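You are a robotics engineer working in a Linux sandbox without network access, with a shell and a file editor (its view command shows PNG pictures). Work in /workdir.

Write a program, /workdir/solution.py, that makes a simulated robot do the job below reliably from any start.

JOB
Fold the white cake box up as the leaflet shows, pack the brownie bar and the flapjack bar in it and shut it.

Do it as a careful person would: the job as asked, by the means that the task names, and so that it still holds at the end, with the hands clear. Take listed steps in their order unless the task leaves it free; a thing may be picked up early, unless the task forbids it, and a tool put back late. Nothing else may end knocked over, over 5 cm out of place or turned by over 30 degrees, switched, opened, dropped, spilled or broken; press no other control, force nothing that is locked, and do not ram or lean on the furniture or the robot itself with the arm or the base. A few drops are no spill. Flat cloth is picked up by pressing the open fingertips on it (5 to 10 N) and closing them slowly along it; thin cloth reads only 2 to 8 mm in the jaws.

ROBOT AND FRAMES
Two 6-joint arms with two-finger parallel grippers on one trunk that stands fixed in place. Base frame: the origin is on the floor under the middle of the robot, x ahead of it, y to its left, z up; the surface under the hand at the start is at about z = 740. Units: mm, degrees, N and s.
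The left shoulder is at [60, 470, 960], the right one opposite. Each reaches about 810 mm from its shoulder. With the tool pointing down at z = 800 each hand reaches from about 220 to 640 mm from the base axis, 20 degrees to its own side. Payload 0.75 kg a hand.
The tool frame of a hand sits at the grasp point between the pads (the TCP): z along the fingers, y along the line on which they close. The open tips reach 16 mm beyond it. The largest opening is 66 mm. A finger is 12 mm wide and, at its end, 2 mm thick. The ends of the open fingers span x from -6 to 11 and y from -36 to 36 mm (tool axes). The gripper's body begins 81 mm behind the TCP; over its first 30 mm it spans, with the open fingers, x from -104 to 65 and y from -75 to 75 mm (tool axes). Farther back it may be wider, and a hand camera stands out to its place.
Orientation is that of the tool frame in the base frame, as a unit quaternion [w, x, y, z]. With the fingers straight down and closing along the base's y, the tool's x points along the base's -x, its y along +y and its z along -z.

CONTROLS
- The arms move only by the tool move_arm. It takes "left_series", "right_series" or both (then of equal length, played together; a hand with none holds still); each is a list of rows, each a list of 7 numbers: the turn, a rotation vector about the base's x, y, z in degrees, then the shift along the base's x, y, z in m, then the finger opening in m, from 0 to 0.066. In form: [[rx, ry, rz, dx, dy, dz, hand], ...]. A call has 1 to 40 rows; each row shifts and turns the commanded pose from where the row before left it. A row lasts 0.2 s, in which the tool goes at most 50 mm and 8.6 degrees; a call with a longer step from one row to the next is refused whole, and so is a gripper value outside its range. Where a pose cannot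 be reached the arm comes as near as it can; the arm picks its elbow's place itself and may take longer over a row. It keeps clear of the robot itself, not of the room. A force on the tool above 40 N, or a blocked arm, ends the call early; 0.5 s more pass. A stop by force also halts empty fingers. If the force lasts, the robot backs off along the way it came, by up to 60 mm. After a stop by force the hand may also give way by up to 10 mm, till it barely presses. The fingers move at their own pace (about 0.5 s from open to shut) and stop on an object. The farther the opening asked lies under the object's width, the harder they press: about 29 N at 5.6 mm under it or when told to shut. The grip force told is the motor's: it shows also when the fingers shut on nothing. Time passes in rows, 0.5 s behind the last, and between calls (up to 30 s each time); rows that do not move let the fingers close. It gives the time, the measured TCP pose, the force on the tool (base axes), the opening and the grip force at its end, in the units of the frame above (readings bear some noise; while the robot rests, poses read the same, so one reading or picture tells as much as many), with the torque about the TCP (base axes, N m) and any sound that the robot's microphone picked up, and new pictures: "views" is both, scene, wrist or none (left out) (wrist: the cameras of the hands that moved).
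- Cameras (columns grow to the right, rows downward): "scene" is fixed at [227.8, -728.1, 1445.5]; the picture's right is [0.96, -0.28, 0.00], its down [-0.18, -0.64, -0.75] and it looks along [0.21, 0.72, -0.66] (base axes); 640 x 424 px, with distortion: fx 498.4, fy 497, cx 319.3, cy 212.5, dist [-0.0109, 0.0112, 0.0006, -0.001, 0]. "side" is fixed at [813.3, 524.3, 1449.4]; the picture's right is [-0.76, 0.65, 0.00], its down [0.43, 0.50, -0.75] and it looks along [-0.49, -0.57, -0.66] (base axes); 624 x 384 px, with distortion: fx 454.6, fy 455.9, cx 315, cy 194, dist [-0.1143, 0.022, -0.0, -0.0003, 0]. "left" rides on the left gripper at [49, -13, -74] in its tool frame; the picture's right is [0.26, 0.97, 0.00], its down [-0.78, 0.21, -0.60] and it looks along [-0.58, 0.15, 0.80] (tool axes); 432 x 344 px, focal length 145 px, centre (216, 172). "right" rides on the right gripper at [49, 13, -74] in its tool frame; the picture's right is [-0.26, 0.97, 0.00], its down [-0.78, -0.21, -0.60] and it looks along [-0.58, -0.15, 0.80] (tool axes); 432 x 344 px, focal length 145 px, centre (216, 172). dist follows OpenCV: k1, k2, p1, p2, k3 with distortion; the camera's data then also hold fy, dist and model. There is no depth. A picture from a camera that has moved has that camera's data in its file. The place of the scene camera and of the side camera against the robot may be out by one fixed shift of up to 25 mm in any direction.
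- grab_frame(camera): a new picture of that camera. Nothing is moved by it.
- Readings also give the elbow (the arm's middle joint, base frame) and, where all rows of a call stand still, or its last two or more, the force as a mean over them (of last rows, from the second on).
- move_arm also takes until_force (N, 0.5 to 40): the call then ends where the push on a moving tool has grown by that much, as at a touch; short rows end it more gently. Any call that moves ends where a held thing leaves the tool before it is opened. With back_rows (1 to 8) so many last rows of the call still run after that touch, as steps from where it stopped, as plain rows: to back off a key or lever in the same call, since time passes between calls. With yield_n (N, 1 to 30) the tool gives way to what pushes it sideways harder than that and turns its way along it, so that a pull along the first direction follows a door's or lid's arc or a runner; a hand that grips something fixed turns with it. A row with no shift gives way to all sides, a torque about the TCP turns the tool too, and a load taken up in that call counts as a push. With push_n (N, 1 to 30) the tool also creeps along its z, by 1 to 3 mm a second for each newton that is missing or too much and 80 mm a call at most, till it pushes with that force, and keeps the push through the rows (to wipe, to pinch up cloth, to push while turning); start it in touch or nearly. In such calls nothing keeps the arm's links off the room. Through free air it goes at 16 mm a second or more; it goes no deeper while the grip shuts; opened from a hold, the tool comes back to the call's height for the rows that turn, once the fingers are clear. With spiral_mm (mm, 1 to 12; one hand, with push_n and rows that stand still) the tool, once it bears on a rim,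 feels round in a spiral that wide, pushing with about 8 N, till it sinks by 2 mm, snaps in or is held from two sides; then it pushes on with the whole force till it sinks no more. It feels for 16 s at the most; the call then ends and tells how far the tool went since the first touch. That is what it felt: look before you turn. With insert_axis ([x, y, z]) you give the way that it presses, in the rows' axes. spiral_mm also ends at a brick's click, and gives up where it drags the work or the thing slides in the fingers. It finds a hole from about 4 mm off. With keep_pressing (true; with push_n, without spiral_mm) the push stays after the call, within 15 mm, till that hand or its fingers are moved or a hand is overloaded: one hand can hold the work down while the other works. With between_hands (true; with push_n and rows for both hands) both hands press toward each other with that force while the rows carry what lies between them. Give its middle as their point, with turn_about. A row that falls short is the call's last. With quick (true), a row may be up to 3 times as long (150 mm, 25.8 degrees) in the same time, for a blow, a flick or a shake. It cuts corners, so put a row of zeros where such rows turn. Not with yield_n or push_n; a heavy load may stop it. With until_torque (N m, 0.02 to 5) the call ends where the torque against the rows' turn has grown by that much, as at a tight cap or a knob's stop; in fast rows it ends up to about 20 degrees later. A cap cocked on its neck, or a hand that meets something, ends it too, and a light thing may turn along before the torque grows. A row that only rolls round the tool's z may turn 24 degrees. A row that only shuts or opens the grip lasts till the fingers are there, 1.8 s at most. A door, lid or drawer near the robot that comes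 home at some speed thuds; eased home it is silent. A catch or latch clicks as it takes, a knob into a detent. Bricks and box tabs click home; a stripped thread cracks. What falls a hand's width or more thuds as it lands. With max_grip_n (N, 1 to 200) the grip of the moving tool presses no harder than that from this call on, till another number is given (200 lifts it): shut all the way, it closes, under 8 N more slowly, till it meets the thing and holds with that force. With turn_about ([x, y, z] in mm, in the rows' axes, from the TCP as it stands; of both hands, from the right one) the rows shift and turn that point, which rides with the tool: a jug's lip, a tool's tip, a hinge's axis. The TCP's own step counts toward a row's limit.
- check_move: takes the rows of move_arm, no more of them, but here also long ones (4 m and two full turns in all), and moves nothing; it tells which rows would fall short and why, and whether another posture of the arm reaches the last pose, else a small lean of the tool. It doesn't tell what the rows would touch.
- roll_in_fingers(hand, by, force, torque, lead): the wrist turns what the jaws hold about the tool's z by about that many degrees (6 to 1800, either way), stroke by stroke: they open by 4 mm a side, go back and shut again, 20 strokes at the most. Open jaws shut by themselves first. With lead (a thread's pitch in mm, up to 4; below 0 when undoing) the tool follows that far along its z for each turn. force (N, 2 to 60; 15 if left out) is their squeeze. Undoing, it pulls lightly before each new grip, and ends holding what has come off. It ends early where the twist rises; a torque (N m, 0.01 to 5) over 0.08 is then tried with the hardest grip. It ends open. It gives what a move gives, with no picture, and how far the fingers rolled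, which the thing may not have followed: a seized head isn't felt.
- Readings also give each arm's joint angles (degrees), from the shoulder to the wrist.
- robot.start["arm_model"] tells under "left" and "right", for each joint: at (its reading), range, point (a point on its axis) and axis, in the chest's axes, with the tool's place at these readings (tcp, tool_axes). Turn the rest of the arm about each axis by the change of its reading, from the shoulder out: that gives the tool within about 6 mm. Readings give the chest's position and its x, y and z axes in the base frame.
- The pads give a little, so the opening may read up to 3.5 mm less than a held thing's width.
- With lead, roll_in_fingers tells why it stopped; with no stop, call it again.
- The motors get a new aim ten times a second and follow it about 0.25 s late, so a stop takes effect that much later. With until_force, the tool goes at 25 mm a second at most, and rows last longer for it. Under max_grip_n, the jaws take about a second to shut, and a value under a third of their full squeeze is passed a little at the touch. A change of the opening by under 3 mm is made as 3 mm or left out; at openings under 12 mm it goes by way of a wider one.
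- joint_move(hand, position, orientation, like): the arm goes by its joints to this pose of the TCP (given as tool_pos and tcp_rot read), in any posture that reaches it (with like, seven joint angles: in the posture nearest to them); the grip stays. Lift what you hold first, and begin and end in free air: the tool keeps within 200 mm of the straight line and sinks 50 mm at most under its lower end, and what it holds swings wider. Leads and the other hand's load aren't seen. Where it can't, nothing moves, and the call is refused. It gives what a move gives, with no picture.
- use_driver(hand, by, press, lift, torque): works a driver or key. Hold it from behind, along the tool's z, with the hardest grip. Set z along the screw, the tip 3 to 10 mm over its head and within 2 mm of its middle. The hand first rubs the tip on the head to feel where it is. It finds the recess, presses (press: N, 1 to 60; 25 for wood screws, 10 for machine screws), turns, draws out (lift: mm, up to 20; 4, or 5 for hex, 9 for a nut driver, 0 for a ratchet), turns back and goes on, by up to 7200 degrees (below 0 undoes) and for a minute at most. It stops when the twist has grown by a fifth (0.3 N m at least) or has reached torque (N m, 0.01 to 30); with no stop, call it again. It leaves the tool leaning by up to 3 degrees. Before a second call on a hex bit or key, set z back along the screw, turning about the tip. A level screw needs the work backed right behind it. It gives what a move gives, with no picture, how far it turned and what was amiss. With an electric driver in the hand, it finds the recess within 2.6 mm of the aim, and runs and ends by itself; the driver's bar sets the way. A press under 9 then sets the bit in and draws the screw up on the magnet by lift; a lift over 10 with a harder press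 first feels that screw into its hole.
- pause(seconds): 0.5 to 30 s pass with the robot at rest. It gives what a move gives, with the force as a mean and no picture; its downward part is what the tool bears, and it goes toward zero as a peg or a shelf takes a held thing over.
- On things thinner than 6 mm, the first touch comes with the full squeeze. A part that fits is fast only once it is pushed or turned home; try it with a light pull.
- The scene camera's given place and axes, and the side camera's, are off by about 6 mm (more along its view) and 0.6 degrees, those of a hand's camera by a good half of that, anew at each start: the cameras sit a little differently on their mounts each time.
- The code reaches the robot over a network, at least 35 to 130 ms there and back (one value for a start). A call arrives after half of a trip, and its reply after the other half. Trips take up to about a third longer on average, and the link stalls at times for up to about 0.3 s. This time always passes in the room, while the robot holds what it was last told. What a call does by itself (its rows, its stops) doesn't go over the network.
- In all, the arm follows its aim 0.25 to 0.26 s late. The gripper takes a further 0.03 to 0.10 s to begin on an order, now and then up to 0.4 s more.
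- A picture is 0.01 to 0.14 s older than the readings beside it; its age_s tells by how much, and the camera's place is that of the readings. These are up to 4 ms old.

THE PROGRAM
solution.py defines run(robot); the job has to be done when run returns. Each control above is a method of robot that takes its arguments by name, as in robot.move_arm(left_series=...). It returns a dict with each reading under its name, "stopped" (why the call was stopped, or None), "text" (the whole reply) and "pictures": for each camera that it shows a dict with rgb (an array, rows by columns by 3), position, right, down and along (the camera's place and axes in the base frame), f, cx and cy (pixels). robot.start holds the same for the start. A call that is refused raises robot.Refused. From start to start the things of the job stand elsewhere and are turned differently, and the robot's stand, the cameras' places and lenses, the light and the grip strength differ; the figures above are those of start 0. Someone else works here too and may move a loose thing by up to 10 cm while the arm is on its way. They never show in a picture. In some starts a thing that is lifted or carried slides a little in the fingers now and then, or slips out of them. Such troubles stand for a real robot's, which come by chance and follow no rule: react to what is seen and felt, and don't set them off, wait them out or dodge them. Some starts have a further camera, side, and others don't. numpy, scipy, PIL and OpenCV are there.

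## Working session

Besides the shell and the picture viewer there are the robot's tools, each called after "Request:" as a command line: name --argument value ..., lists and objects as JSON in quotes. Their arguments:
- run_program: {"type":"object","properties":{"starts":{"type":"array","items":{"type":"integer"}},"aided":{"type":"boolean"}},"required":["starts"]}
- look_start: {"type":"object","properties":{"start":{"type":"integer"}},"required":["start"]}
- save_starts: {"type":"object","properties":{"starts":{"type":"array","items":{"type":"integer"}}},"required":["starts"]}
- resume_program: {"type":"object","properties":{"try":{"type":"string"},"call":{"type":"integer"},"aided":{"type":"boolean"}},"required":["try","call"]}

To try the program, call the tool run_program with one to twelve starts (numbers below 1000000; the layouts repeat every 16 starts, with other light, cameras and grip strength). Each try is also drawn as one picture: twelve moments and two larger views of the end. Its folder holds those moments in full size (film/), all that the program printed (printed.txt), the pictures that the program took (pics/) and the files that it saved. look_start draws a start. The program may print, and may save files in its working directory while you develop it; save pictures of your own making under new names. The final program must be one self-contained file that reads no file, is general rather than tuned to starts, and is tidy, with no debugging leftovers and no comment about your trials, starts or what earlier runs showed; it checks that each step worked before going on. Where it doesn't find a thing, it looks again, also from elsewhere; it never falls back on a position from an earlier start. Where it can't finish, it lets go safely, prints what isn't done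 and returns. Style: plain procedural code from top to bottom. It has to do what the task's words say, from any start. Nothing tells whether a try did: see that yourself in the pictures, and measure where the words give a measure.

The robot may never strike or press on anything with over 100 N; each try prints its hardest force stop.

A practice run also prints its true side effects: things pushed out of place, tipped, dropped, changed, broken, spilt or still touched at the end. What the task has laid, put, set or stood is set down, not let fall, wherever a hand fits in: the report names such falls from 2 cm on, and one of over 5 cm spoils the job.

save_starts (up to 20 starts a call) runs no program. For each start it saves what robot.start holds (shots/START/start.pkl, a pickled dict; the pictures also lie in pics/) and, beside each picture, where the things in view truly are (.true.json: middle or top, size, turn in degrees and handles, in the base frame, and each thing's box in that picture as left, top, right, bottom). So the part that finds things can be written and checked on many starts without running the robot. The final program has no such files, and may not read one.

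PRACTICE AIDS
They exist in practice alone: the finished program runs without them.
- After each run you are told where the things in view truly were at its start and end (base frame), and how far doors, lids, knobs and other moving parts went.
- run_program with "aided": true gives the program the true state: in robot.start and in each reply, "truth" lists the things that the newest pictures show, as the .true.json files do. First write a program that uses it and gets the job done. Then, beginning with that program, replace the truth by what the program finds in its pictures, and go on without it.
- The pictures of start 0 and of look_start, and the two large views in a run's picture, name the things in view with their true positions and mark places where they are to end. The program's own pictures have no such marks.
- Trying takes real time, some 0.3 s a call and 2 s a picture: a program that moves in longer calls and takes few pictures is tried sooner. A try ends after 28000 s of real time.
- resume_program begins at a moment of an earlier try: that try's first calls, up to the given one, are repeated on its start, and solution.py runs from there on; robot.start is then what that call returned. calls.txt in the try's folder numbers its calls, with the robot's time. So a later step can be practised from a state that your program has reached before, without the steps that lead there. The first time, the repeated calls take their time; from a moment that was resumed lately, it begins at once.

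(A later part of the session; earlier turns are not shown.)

```bash
cd /workdir; ls; ls exp; cat core.py
```

```text
CAL.pkl
__pycache__
ba.py
cal.py
calfix.py
core.py
d1.py
dev.py
dr.py
dry.py
exp
fit0.py
fits.pkl
geo.py
half.npy
job1.py
job2.py
job3.py
kin.py
lay.py
lay2.py
leaf.py
lg.py
lib0.py
mk.sh
mont.py
off.py
out.sh
pickposes.py
pics
plot.py
poses.pkl
rect.py
runs
shots
solution.py
st.py
start0
t1.py
t2.py
tips.py
tipsdev.py
top.py
trk.py
trk2.py
trk3.py
trk4.py
v
vis.py
vis_old.py
e1.py
e10.py
e11.py
e12.py
e13.py
e14.py
e15.py
e16.py
e17.py
e18.py
e2.py
e3.py
e4.py
e5.py
e6.py
e7.py
e8.py
e9.py
h.py
import numpy as np
import cv2
from scipy.ndimage import map_coordinates
from scipy.optimize import least_squares
from scipy.spatial.transform import Rotation

# ---------------------------------------------------------------- geometry

HANDS = ("left", "right")
TABLE = 740.0
TIP = np.array([3.5, 0.0, 16.0])            # middle of the shut fingers' edge, tool frame
JOINTS = [0, 1, 3, 4, 5, 6]                 # the readings list a fixed joint too
STIFFNESS = np.array([200.0, 260, 230, 70, 150, 70])    # N m per radian at each joint
state = {}


class Failed(Exception):
    """A step could not be done."""


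def unit(v):
    v = np.asarray(v, float)
    return v / np.linalg.norm(v)


def turn(rotvec):
    return cv2.Rodrigues(np.asarray(rotvec, float))[0]


def rotvec(R):
    return Rotation.from_matrix(R).as_rotvec()


def frame(z, y):
    """Tool axes with the fingers along z, closing as nearly along y as can be."""
    z = unit(z)
    y = unit(y - z * np.dot(y, z))
    return np.column_stack([np.cross(y, z), y, z])


def read_pose(reply, hand):
    w, x, y, z = reply[hand + "_tcp_rot"]
    return np.array(reply[hand + "_tool_pos"], float), Rotation.from_quat([x, y, z, w]).as_matrix()


# ---------------------------------------------------------------- arm model

def forward(arm, q):
    """TCP, tool axes, joint points and joint axes at the joint angles q."""
    R, t, points, axes = np.eye(3), np.zeros(3), np.empty((6, 3)), np.empty((6, 3))
    for i in range(6):
        points[i], axes[i] = R @ arm["point"][i] + t, R @ arm["axis"][i]
        R = R @ turn(arm["axis"][i] * (q[i] - arm["at"][i]))
        t = points[i] - R @ arm["point"][i]
    return R @ arm["tcp"] + t, R @ arm["axes"], points, axes


def inverse(arm, p, R, q):
    """Joint angles near q for a pose, and the distance that is left."""
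    q = q.copy()
    for _ in range(40):
        p0, R0, points, axes = forward(arm, q)
        error = np.concatenate([p - p0, 200 * cv2.Rodrigues(R @ R0.T)[0].ravel()])
        if np.abs(error).max() < 0.01:
            break
        J = np.vstack([np.cross(axes, p0 - points).T, 200 * axes.T])
        step = np.linalg.solve(J.T @ J + np.eye(6), J.T @ error)
        q = np.clip(q + step * min(1, 0.4 / (np.abs(step).max() + 1e-12)), *arm["range"].T)
    return q, np.linalg.norm(error)


def gravity(arm, q):
    """Rough torque of the arm's own weight at each joint, N m."""
    p, R, points, axes = forward(arm, q)
    masses = ((1, 0.8, 0.3 * points[1] + 0.7 * points[2]), (2, 0.32, (points[2] + points[3]) / 2),
              (3, 0.41, 0.3 * points[3] + 0.7 * points[4]), (4, 0.12, (points[4] + points[5]) / 2),
              (5, 0.6, p + R @ [-20, 0, -105]))
    torque = np.zeros(6)
    for last, mass, at in masses:
        lever = at - points[:last + 1]
        torque[:last + 1] += 0.00981 * mass * (axes[:last + 1, 1] * lever[:, 0] - axes[:last + 1, 0] * lever[:, 1])
    return torque


def true_pose(arm, q, cal=None):
    """Where the TCP really is at the joint readings q.  cal: joint zeros, tilt and shift of the foot, camera mount."""
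    cal = arm["cal"] if cal is None else cal
    p, R = forward(arm, q + np.radians(cal[:6]))[:2]
    tilt, foot = turn(np.radians(cal[6:9])), arm["point"][1]
    return foot + tilt @ (p - foot) + cal[9:12], tilt @ R


def joints_for(arm, p, R, q):
    """Joint readings at which the TCP really has this pose."""
    cal = arm["cal"]
    tilt, foot, zero = turn(np.radians(cal[6:9])), arm["point"][1], np.radians(cal[:6])
    q, left = inverse(arm, foot + tilt.T @ (p - foot - cal[9:12]), tilt.T @ R, q + zero)
    return q - zero, left


def take_readings(reply):
    for hand in HANDS:
        arm = state[hand]
        if hand + "_tool_pos" in reply:
            q = np.radians(np.array(reply[hand + "_joint angles"])[JOINTS])
            p, R = read_pose(reply, hand)
            for _ in range(2):
                p0, R0, points, axes = forward(arm, q)
                J = np.vstack([np.cross(axes, p0 - points).T, 80 * axes.T])
                q = q + np.linalg.solve(J.T @ J + 1500 * np.eye(6), J.T @ np.r_[p - p0, 80 * rotvec(R @ R0.T)])
            arm["q"], arm["width"] = q, reply[hand + "_width"]
            arm["force"] = np.array(reply[hand + "_wrist_force"])
    return reply


def set_up(robot):
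    state.clear()
    state.update(robot=robot, folds={})
    start = robot.start
    chest, axes = np.array(start["chest position"], float), np.array(start["chest axes"], float)
    for hand in HANDS:
        model = start["arm_model"][hand]
        state[hand] = {
            "at": np.radians(np.array(model["at"])[JOINTS]),
            "range": np.radians(np.array(model["range"])[JOINTS]),
            "point": np.array(model["point"])[JOINTS] + [0, 0, round(chest[2])],
            "axis": np.array([unit(a) for a in np.array(model["axis"])[JOINTS]]),
            "tcp": np.array(model["tcp"]) + [0, 0, round(chest[2])],
            "axes": Rotation.from_matrix(np.array(model["tool_axes"]).T).as_matrix(),
            "cal": np.zeros(18),
            "lead": np.zeros((2, 6)),
            "push": np.zeros(3),
            "astray": False,
            "opening": float(start[hand + "_width"])}
    take_readings(start)
    for hand in HANDS:
        arm = state[hand]
        arm["aim"] = arm["q"] + dead_band(arm, arm["q"]).mean(0)
        arm["goal"] = true_pose(arm, arm["q"])


# ---------------------------------------------------------------- motion

def dead_band(arm, q):
    """How far the command has to lead each joint to move it down (row 0) and up (row 1)."""
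    torque = gravity(arm, q)
    sag = -torque * [0, 0.21, 0.12, 0.5, 0.1, 0]
    friction = np.array([0.18, 0.45 + 0.1 * abs(torque[1]), 0.55, 0.2, 0.27, 0.25])
    return np.radians([sag - friction, sag + friction]) + arm["lead"]


def interpolate(hand, way, step, degrees):
    """Short steps from the hand's last goal through waypoints (position, axes, opening[, force of the fingertips])."""
    arm = state[hand]
    (p0, R0), w0, f0, poses = arm["goal"], arm["opening"], arm["push"], []
    for p, R, w, *force in way:
        p, R, w = p0 if p is None else np.asarray(p, float), R0 if R is None else R, w0 if w is None else w
        f = np.asarray(force[0], float) if force else np.zeros(3)
        rv = rotvec(R @ R0.T)
        a, b = p0 + R0 @ TIP, p + R @ TIP
        n = int(max(np.linalg.norm(b - a) / step, np.degrees(np.linalg.norm(rv)) / degrees, np.linalg.norm(f - f0) / 8)) + 1
        for t in np.arange(1, n + 1) / n:
            Rt = turn(rv * t) @ R0
            poses.append((a + t * (b - a) - Rt @ TIP, Rt, w, f0 + t * (f - f0)))
        p0, R0, w0, f0 = p, R, w, f
    return poses


def force_lead(arm, q, force):
    """How far the command has to lead each joint for the fingertips to push with this force."""
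    p, R, points, axes = forward(arm, q)
    return np.cross(axes, p + R @ TIP - points) @ force / 1000 / STIFFNESS


def rows_for(hand, poses):
    """move_arm rows that lead the joints through the poses, with their friction fed forward."""
    arm = state[hand]
    q, at, aim, rows = arm["q"], arm["q"].copy(), arm["aim"].copy(), []
    p0, R0 = forward(arm, aim)[:2]
    way = np.zeros(6)
    for p, R, w, force in poses:
        q, left = joints_for(arm, p, R, q)
        if left > 3:
            raise Failed("the %s hand can't reach %s" % (hand, np.round(p)))
        band = dead_band(arm, q) + force_lead(arm, q, force)
        moved = np.abs(q - at) > np.radians([0.04, 0.05, 0.08, 0.15, 0.1, 0.2])
        way = np.where(moved, np.sign(q - at), way)
        at = np.where(moved, q, at)
        aim = np.where(moved, q + np.where(way > 0, band[1], band[0]), np.clip(aim, at + band[0], at + band[1]))
        p1, R1 = forward(arm, aim)[:2]
        rv = np.degrees(rotvec(R1 @ R0.T))
        n = int(max(np.linalg.norm(p1 - p0) / 48, np.linalg.norm(rv) / 8.4)) + 1
        rows += [[*(rv / n).tolist(), *((p1 - p0) / n / 1000).tolist(), min(66.0, max(0.0, float(w))) / 1000]] * n
        p0, R0 = p1, R1
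    return rows, {"aim": aim, "wanted": q, "way": way, "goal": poses[-1][:2], "opening": poses[-1][2],
                  "push": poses[-1][3]}


def move(left=None, right=None, step=25.0, degrees=6.0, free=True, **options):
    """Move the hands through their waypoints; in free air the friction estimate learns from the result."""
    series, plans = {}, {}
    for hand, way in (("left", left), ("right", right)):
        if way is not None:
            way = [way] if isinstance(way, tuple) else way
            series[hand], plans[hand] = rows_for(hand, interpolate(hand, way, step, degrees))
    count = max(len(rows) for rows in series.values()) + 1
    for hand, rows in series.items():
        rows += [[0.0] * 6 + [rows[-1][6]]] * (count - len(rows))
    views = options.pop("views", None)
    for first in range(0, count, 40):
        if views and first + 40 >= count:
            options["views"] = views
        reply = take_readings(state["robot"].move_arm(
            **{hand + "_series": rows[first:first + 40] for hand, rows in series.items()}, **options))
        if reply["stopped"]:
            break
    for hand, plan in plans.items():
        arm = state[hand]
        arm.update(plan)
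        if free and arm["astray"]:
            arm["aim"], arm["astray"] = arm["aim"] + arm["q"] - plan["wanted"], False
        elif free and not reply["stopped"]:
            miss = np.clip(plan["wanted"] - arm["q"], -0.03, 0.03)
            arm["lead"] += miss * np.where(plan["way"] == [[-1], [1]], 0.8, 0.4) * (plan["way"] != 0)
    if reply["stopped"]:
        for arm in (state[hand] for hand in HANDS):
            arm.update(aim=arm["q"].copy(), goal=true_pose(arm, arm["q"]), push=np.zeros(3), astray=True)
    return reply


def bear(hand, force):
    """Let the fingertips, where they now touch, push with this force."""
    arm = state[hand]
    lead = force_lead(arm, arm["q"], force)
    band = dead_band(arm, arm["q"])
    aim = arm["q"] + lead + band.mean(0) + np.clip(lead / 0.003, -1, 1) * (band[1] - band[0]) / 2
    (p0, R0), (p1, R1) = forward(arm, arm["aim"])[:2], forward(arm, aim)[:2]
    row = [*(np.degrees(rotvec(R1 @ R0.T)) / 4).tolist(), *((p1 - p0) / 4000).tolist(), arm["opening"] / 1000]
    take_readings(state["robot"].move_arm(**{hand + "_series": [row] * 4}))
    arm["aim"], arm["goal"], arm["push"] = aim, true_pose(arm, arm["q"]), np.asarray(force, float)


def tip_of(hand):
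    p, R = true_pose(state[hand], state[hand]["q"])
    return p + R @ TIP


def miss_of(hand):
    p, R = state[hand]["goal"]
    return tip_of(hand) - (p + R @ TIP)


def settle(*hands, within=1.2, tries=4):
    """Repeat the last goal till the fingertips are on it."""
    for _ in range(tries):
        off = [hand for hand in hands if np.linalg.norm(miss_of(hand)) > within]
        if not off:
            break
        move(**{hand: (None, None, None) for hand in off})


def posture(hand, pose):
    """Joint angles for a pose with the wrist bent the usual way, or None if it is out of reach."""
    arm = state[hand]
    for roll in (0.0, 2.0, -2.0):
        q, left = joints_for(arm, *pose[:2], np.array([0.9, 0.4, 1.3, 0.0, 1.0, roll]))
        if left < 0.5 and q[4] > 0.15 and q[2] > 0.3 and abs(q[3]) < 2.4 and abs(q[5]) < 2.95:
            return q
    return None


def swing(hand, pose, start=None):
    """Waypoints that take the arm to a pose by its joints."""
    arm = state[hand]
    q0 = joints_for(arm, *(start or arm["goal"])[:2], arm["q"])[0]
    q1 = posture(hand, pose)
    if q1 is None:
        raise Failed("the %s hand can't reach %s" % (hand, np.round(pose[0])))
    count = int(np.abs(q1 - q0).max() / 0.1) + 1
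    return [(*true_pose(arm, q0 + (q1 - q0) * (i + 1) / count), pose[2]) for i in range(count)]


def raised(pose, height):
    """The pose with its fingertips at least this high over the table."""
    p, R = pose[:2]
    return p + [0, 0, max(0.0, TABLE + height - (p + R @ TIP)[2])], R, pose[2] if len(pose) > 2 else None


def travel(hand, pose, height=110.0, **options):
    """Go up to a safe height, across, and down to the pose."""
    up = raised(state[hand]["goal"], height)
    return move(**{hand: [up] + swing(hand, raised(pose, height), up) + [pose]}, step=35, degrees=8, **options)
```

```bash
cd /workdir; cat job2.py; cat job3.py; cat dev.py; cat exp/e18.py; cat d1.py; cat dr.py
```

```text
# ---------------------------------------------------------------- folding

HOLD = 26.0     # N with which one hand keeps the card in place


def hold(hand, spot, z, y, toward=(0, 0), force=HOLD):
    """Press the shut fingertips on a spot of the flat card, leaning a little toward where the other hand will push from."""
    travel(hand, at((*spot, 16), z, y))
    settle(hand, within=2, tries=2)
    move(**{hand: at((*spot, 2), z, y)}, step=4, free=False)
    note("touch", hand)
    bear(hand, place_of(state["box"])[1] @ [6 * toward[0], 6 * toward[1], -force])
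    note("press", hand)


def pad_by(hinge, outward, y):
    """Waypoints for the pad of an open hand beside a flat flap: by distance outward from its hinge, height and push."""
    outward = np.array([*outward, 0.0])

    def pad(distance, height, push=(0, 0), tilt=5.0, opening=52):
        pose = at([*hinge, height] + distance * outward, DOWN - np.tan(np.radians(tilt)) * outward, y, opening, np.sign(outward @ y))
        return *pose, place_of(state["box"])[1] @ (push[0] * outward - push[1] * DOWN)

    return pad


def break_crease(hand, pad, length, angle, follow, push=14.0):
    """Lift a flat flap's edge by the friction of a pad that turns with it, so that it stays a little off the table."""
    def edge(a):
        c, s = np.cos(np.radians(a)), np.sin(np.radians(a))
        return pad(length * c + 1.5 * s, length * s + 1.5 * (1 - c), (-push * c - 2.5 * s, 2.5 * c - push * s), 5 - min(a, follow))

    travel(hand, pad(length + 6, 14), 75)
    move(**{hand: [pad(length + 6, -1), pad(length + 6, -1, (0, -7)), pad(length - 1, -1, (-9, -7))]}, step=5, free=False)
    note("in", hand)
    move(**{hand: [edge(a) for a in np.linspace(0, follow, 4)]}, step=10, free=False, views="both")
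    note("arc", hand)
    move(**{hand: [edge(a) for a in np.linspace(follow, angle, 3)[1:]]}, step=10, free=False, views="both")
    note("arc", hand)
    move(**{hand: pad(length + 8, length * np.sin(np.radians(angle)) + 4)}, step=10, free=False, views="both")
    note("off", hand)


def fold_over(hand, pad, length, angle):
    """Catch the lifted edge of a flap on the pad and lead it over to an angle."""
    def over(a, push):
        c, s = np.cos(np.radians(a)), np.sin(np.radians(a))
        return pad((length - 13) * c + 1.5 * s, 1.5 + (length - 13) * s - 1.5 * c, (-push * s, push * c), opening=66)

    move(**{hand: [pad(length + 8, 2, opening=66), pad(length - 2, 2, opening=66)]}, step=8, free=False)
    move(**{hand: [over(a, 0) for a in (10, 25, 45, 70)]}, step=6, free=False, views="both")
    note("up", hand)
    move(**{hand: [over(105, 2), over(135, 5), over(150, 10), over(angle, 12)]}, step=5, free=False, views="both")
    note("over", hand)
    move(**{hand: [over(140, 0), over(100, 0), pad(25, length + 15, opening=66)]}, step=10, views="both")
    note("free", hand)


def raise_sides():
    hold("left", (0, 25), (0.1, -0.65, -1), -ALONG_X)
    for side in (-1, 1):
        bear("left", place_of(state["box"])[1] @ [6 * side, 0, -HOLD])
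        pad = pad_by((side * 81.5, -55), (side, 0), ALONG_X)
        break_crease("right", pad, 53.5, 40, 22)
        fold_over("right", pad, 53.5, 163)
        state["folds"].update({("side", side): 85, ("ear", side, 1): -36, ("ear", side, -1): -36})
        locate_box(("side", side), ("ear", side, 1), ("ear", side, -1))


def locate_box(*creases):
    agreeing = fit_box(look("scene", *HANDS), (14, 8, 4, 3), creases)
    note("located", agreeing)


def let_go(hand):
    """Take the push off the fingertips, then draw them straight back."""
    bear(hand, np.zeros(3))
    p, R = state[hand]["goal"]
    move(**{hand: [(p + [0, 0, 8], R, None), (p + [0, 0, 30] - 60 * R[:, 2], R, None)]}, step=12)


def fold_ear(hand, side, end, angle):
    """Sweep an ear round with the inner finger, well past square because it springs back."""
    wall = np.radians(state["folds"]["side", side])

    def fingers(inner, outer, along, height):
        z = (-0.012 * max(0, inner - 105) * (side < 0), -0.8 * end, -1)
        return at((side * (inner + outer) / 2, end * (83.2 + along), height), z, -end * ALONG_X, outer - inner)

    def sweep(a, outer=0):
        across, along = 45 * np.sin(np.radians(a)), 45 * np.cos(np.radians(a))
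        inner = 81.5 + 20 * np.cos(wall) - across * np.sin(wall) + 1.5 * np.sign(along)
        return fingers(inner, max(inner, outer), along + 6.5, 16 + max(0, across) * np.cos(wall))

    start = 96 + 60 * np.sin(np.radians(-min(0, state["folds"]["ear", side, end])))
    travel(hand, fingers(start, start, 95, 45), 90)
    locate_box(("side", side))
    move(**{hand: [fingers(start, start, 72, 16), fingers(start, start, 44, 15)]}, step=10)
    note("beside", hand)
    move(**{hand: [sweep(-20), sweep(0), sweep(20), sweep(40, 70), sweep(60, 95), sweep(80, 100), sweep(100, 100)]},
         step=8, free=False, views="both")
    note("square", hand)
    move(**{hand: [sweep(a, 98 - max(0, a - 140) / 3) for a in np.linspace(120, angle, 4)]}, step=6, free=False, views="both")
    note("pinched", hand)
    move(**{hand: [fingers(52, 100, -24, 24), fingers(48, 100, 10, 72)]}, step=10, free=False)
    state["folds"]["ear", side, end] = 0.57 * (angle - 14)


def fold_ears():
    for side in (1, -1):
        fold_ear("right", side, -1, 170)
    hold("right", (0, -35), (0, 0.65, -1), ALONG_X, toward=(0, 0.5))
    let_go("left")
    for side in (1, -1):
        fold_ear("left", side, 1, 148)


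def jaws(lower, upper):
    """Waypoint of the left hand with its two fingertips at these (Y, Z) in the middle of the box."""
    across = np.subtract(lower, upper)
    return at((0, *np.add(lower, upper) / 2), (0, across[1], -across[0]), (0, *across), np.linalg.norm(across))


def fold_front():
    locate_box()
    break_crease("left", pad_by((0, 146.3), (0, 1), ALONG_Y), 52.5, 52, 28)
    raise_front()


def raise_front():
    pad = pad_by((0, 86.7), (0, 1), ALONG_Y)
    move(left=[pad(125, 25, tilt=45), pad(122, 2, tilt=45)], step=10, free=False)
    move(left=[pad(104, 1, tilt=45), pad(100, 12, tilt=45)], step=6, free=False, views="both")
    note("under", "left")
    move(left=[pad(r * np.cos(np.radians(a)), r * np.sin(np.radians(a)), tilt=45) for r, a in ((93, 25), (90, 40))], step=10, free=False, views="both")
    note("up", "left")
    move(left=[pad(r * np.cos(np.radians(a)), r * np.sin(np.radians(a)), tilt=45) for r, a in ((88, 55), (88, 70), (88, 85), (88, 98))], step=10, free=False, views="both")
    note("up", "left")
    move(left=[pad(40, 85, tilt=45), pad(90, 90, tilt=45), pad(125, 90, tilt=45)], step=15, views="both")
    note("free", "left")
    need('FW', 20); check("lifted")
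    roll_front()


def roll_front():
    def tip(angle, opening, tilt=50):
        angle, tilt = np.radians([angle, tilt])
        upper = np.array([86.7 + 86 * np.cos(angle), 1.5 + 86 * np.sin(angle)])
        return jaws(upper + max(opening, 0.1) * np.array([np.cos(tilt), -np.sin(tilt)]), upper)

    move(left=[jaws((205.1, 69.9), (205, 70)), jaws((180.1, 39.9), (180, 40))], step=15)
    note("beside", "left")
    move(left=[tip(angle, opening) for angle, opening in ((25, 0), (40, 0))], step=10, free=False, views="both")
    note("half", "left")
    move(left=[tip(angle, opening) for angle, opening in ((55, 15), (70, 30), (85, 45))], step=10, free=False, views="both")
    note("upright", "left")
    for lower, upper in (((103, 48), (70, 86)), ((90, 42), (51.4, 76.6)), ((87, 34), (45.1, 56)), ((86, 26), (48, 38)), ((86, 21), (59, 25)), ((86, 20), (70, 20))):
        move(left=jaws(lower, upper), step=6, degrees=4, free=False, views="both")
        note("roll", "left")
    grip("left", 4)
    tell("pinch", "left", pic=True)
    grip("left", 30)
    tell("open", "left", pic=True)

# ---------------------------------------------------------------- development helpers
import pickle, time
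np.set_printoptions(precision=1, suppress=True, linewidth=250)
OUT = open('out.txt', 'w'); LOG = []; NCALL = [0]; TRUTH = {}
def say(*a):
    OUT.write(' '.join(f'{x:.2f}' if isinstance(x, (float, np.floating)) else str(x) for x in a) + '\n'); OUT.flush()
def truth(r):
    t = r.get('truth', [])
    if isinstance(t, dict): t = t['things']
    return {a['name'].replace('white cake box ', '').replace('white cake ', ''): a for a in t}
SHORT = {'right side': 'RS', 'left side': 'LS', 'right front ear': 'RFE', 'left front ear': 'LFE', 'right back ear': 'RBE', 'left back ear': 'LBE', 'front wall': 'FW', 'wall top': 'WT', 'inner wall': 'IW', 'back wall': 'BW', 'lid': 'LID', 'right lid wing': 'RW', 'left lid wing': 'LW', 'lid flap': 'LF'}
def angles(r):
    t = truth(r); b = t.get('box', {}); TRUTH.update(t)
    c = np.r_[b['centre'][:2], (b['yaw'] + 360) % 360 - 180] - state.get('box', 0) if b else ''
    return f"dbox {c}{' tilt %s' % b['tilt'] if b.get('tilt') else ''} " + changed(t)
class Spy:
    def __init__(s, robot): s.robot = robot; s.start = robot.start; s.Refused = robot.Refused
    def __getattr__(s, n):
        def f(**k):
            r = getattr(s.robot, n)(**k); NCALL[0] += 1
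            if r.get('pictures'): LOG.append((NCALL[0], r, {h: state[h]['q'].copy() for h in HANDS}, state.get('box'))); TRUTH.update(truth(r))
            if r.get('stopped'): say('  STOP', NCALL[0], r['stopped'][:600])
            for l in r.get('text', '').split('\n'):
                if 'sound' in l or 'click' in l or 'short' in l: say('  TEXT', NCALL[0], l[:200])
            s.last = r
            return r
        return f
def to_box(p): o, B = place_of(state['box']); return B.T @ (p - o)
def tell(tag, *hands, pic=False):
    r = state['robot'].grab_frame(camera='scene') if pic else state['robot'].last; B = place_of(state['box'])[1]
    say(f"#{NCALL[0]} {tag}", *[f"{h[0].upper()} tip={to_box(tip_of(h))} miss={B.T @ miss_of(h)} F={(B.T @ state[h]['force']).round()} w={state[h]['width']:.0f}" for h in hands], angles(r) if r.get('pictures') else '')
def note(tag, *a):
    if tag == 'calibrate':
        tell('calibrate'); say('   ', a[0], a[1], state['box'])
        for h in HANDS:
            V = [v for v in a[2] if v['name'] == h]; t = find_fingertips(V)
            say('   ', h, state[h]['cal'], None if t is None else (t - fingertip_pixels(V[0], state[h]['cal'])).ravel())
    elif tag == 'located': say(f'#{NCALL[0]} located', a[0], state['box'], est(), '| true', angles({'truth': list(TRUTH.values())}))
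    elif tag == 'slid': tell(tag, *a)
    elif tag == 'blank': tell(f'blank {a[0]}')
    elif a and all(isinstance(x, str) and x in HANDS for x in a): tell(tag, *a)
    else: say(f'#{NCALL[0]}', tag, *a)
def dump():
    pickle.dump(LOG, open('log.pkl', 'wb'))
    pickle.dump((NCALL[0], {k: v for k, v in state.items() if k != 'robot'}), open('cp_end.pkl', 'wb'))
def check(name):
    pickle.dump((NCALL[0], {k: v for k, v in state.items() if k != 'robot'}), open(f'cp_{name}.pkl', 'wb')); say('CHECKPOINT', name, NCALL[0])
def resume(robot, path):
    robot = Spy(robot); NCALL[0], d = pickle.load(open('/workdir/runs/' + path, 'rb'))
    state.update(d); [(state[h].setdefault('astray', False), state[h].setdefault('push', np.zeros(3))) for h in HANDS]; state.setdefault('folds', {}); state['robot'] = robot; robot.last = robot.start
    return robot
def find_fingertips(views):
    """Pixels of the two open fingertips in a hand's camera, or None: the corners that stay dark in all its pictures."""
    light = np.max([view["rgb"].mean(2) for view in views], 0)
    tips = []
    for column, row in np.round(fingertip_pixels(views[0], np.zeros(18))).astype(int):
        window = cv2.resize(light[row - 20:row + 20, column - 20:column + 20], None, fx=5, fy=5)
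        dark, ground = np.percentile(window, 2), np.percentile(window[:60], 5)
        if ground < dark + 30:
            return None
        rows, columns = np.nonzero(window < (dark + ground) / 2)
        lean = 0.6 * np.sign(column - views[0]["cx"] + 10)
        first = np.argmin(rows + lean * columns)
        tips.append([column - 20.4 + columns[first] / 5, row - 20.4 + rows[first] / 5])
    return np.array(tips)


def fingertip_pixels(view, cal):
    mount = view["place"] + cal[-6:-3], turn(np.radians(cal[-3:])) @ view["axes"]
    return project(view, FINGER_CORNERS, mount)


FINGER_CORNERS = np.array([[8.5, -33.0, 16.0], [8.5, 33.0, 16.0]])
NAME = {'RS': ('side', -1), 'LS': ('side', 1), 'RFE': ('ear', -1, 1), 'LFE': ('ear', 1, 1), 'RBE': ('ear', -1, -1), 'LBE': ('ear', 1, -1), 'FW': 'front', 'WT': 'top', 'IW': 'inner', 'BW': 'back', 'LID': 'lid', 'RW': ('wing', -1), 'LW': ('wing', 1), 'LF': 'flap'}
def est(): return ' '.join(f"{s}={state['folds'][n]:.0f}" for s, n in NAME.items() if n in state['folds'])
def need(s, least):
    k = [k for k in SHORT if SHORT[k] == s][0]
    if TRUTH[k]['now'] < least: raise Failed(f'{s} only {TRUTH[k]["now"]}')
SHOWN = {}
def changed(t):
    out = [(s, t[k]['now']) for k, s in SHORT.items() if k in t and abs(t[k]['now'] - SHOWN.get(s, 0)) > 0.9]; SHOWN.update(out)
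    return ' '.join(f'{s}={a:.0f}' for s, a in out)
def run(robot):
    robot=resume(robot,'013_start13/cp_cal.pkl')
    try:
        raise_sides(); check('sides'); fold_ears(); check('ears'); fold_front(); check('front')
    except Failed as e: say('FAILED',e)
    finally: dump()
rest(*HANDS); robot.report('rest')
def locate_box(*a): pass
def note(tag,*a):
    if tag in('off','free','pinched'): robot.report(tag)
raise_sides(); fold_ears()
import sys,dry,numpy as np
src=''.join(open(f).read() for f in sys.argv[1:-1]); exec(src)
np.set_printoptions(precision=1,suppress=True)
def dead_band(arm,q): return np.zeros((2,6))
def bear(*a): pass
def note(*a): pass
def tell(*a,**k): pass
def check(*a): pass
def say(*a): pass
def need(*a): pass
robot=dry.Dry(globals()); set_up(robot); state['box']=WORK_POSE.copy()
exec(open(sys.argv[-1]).read())
```

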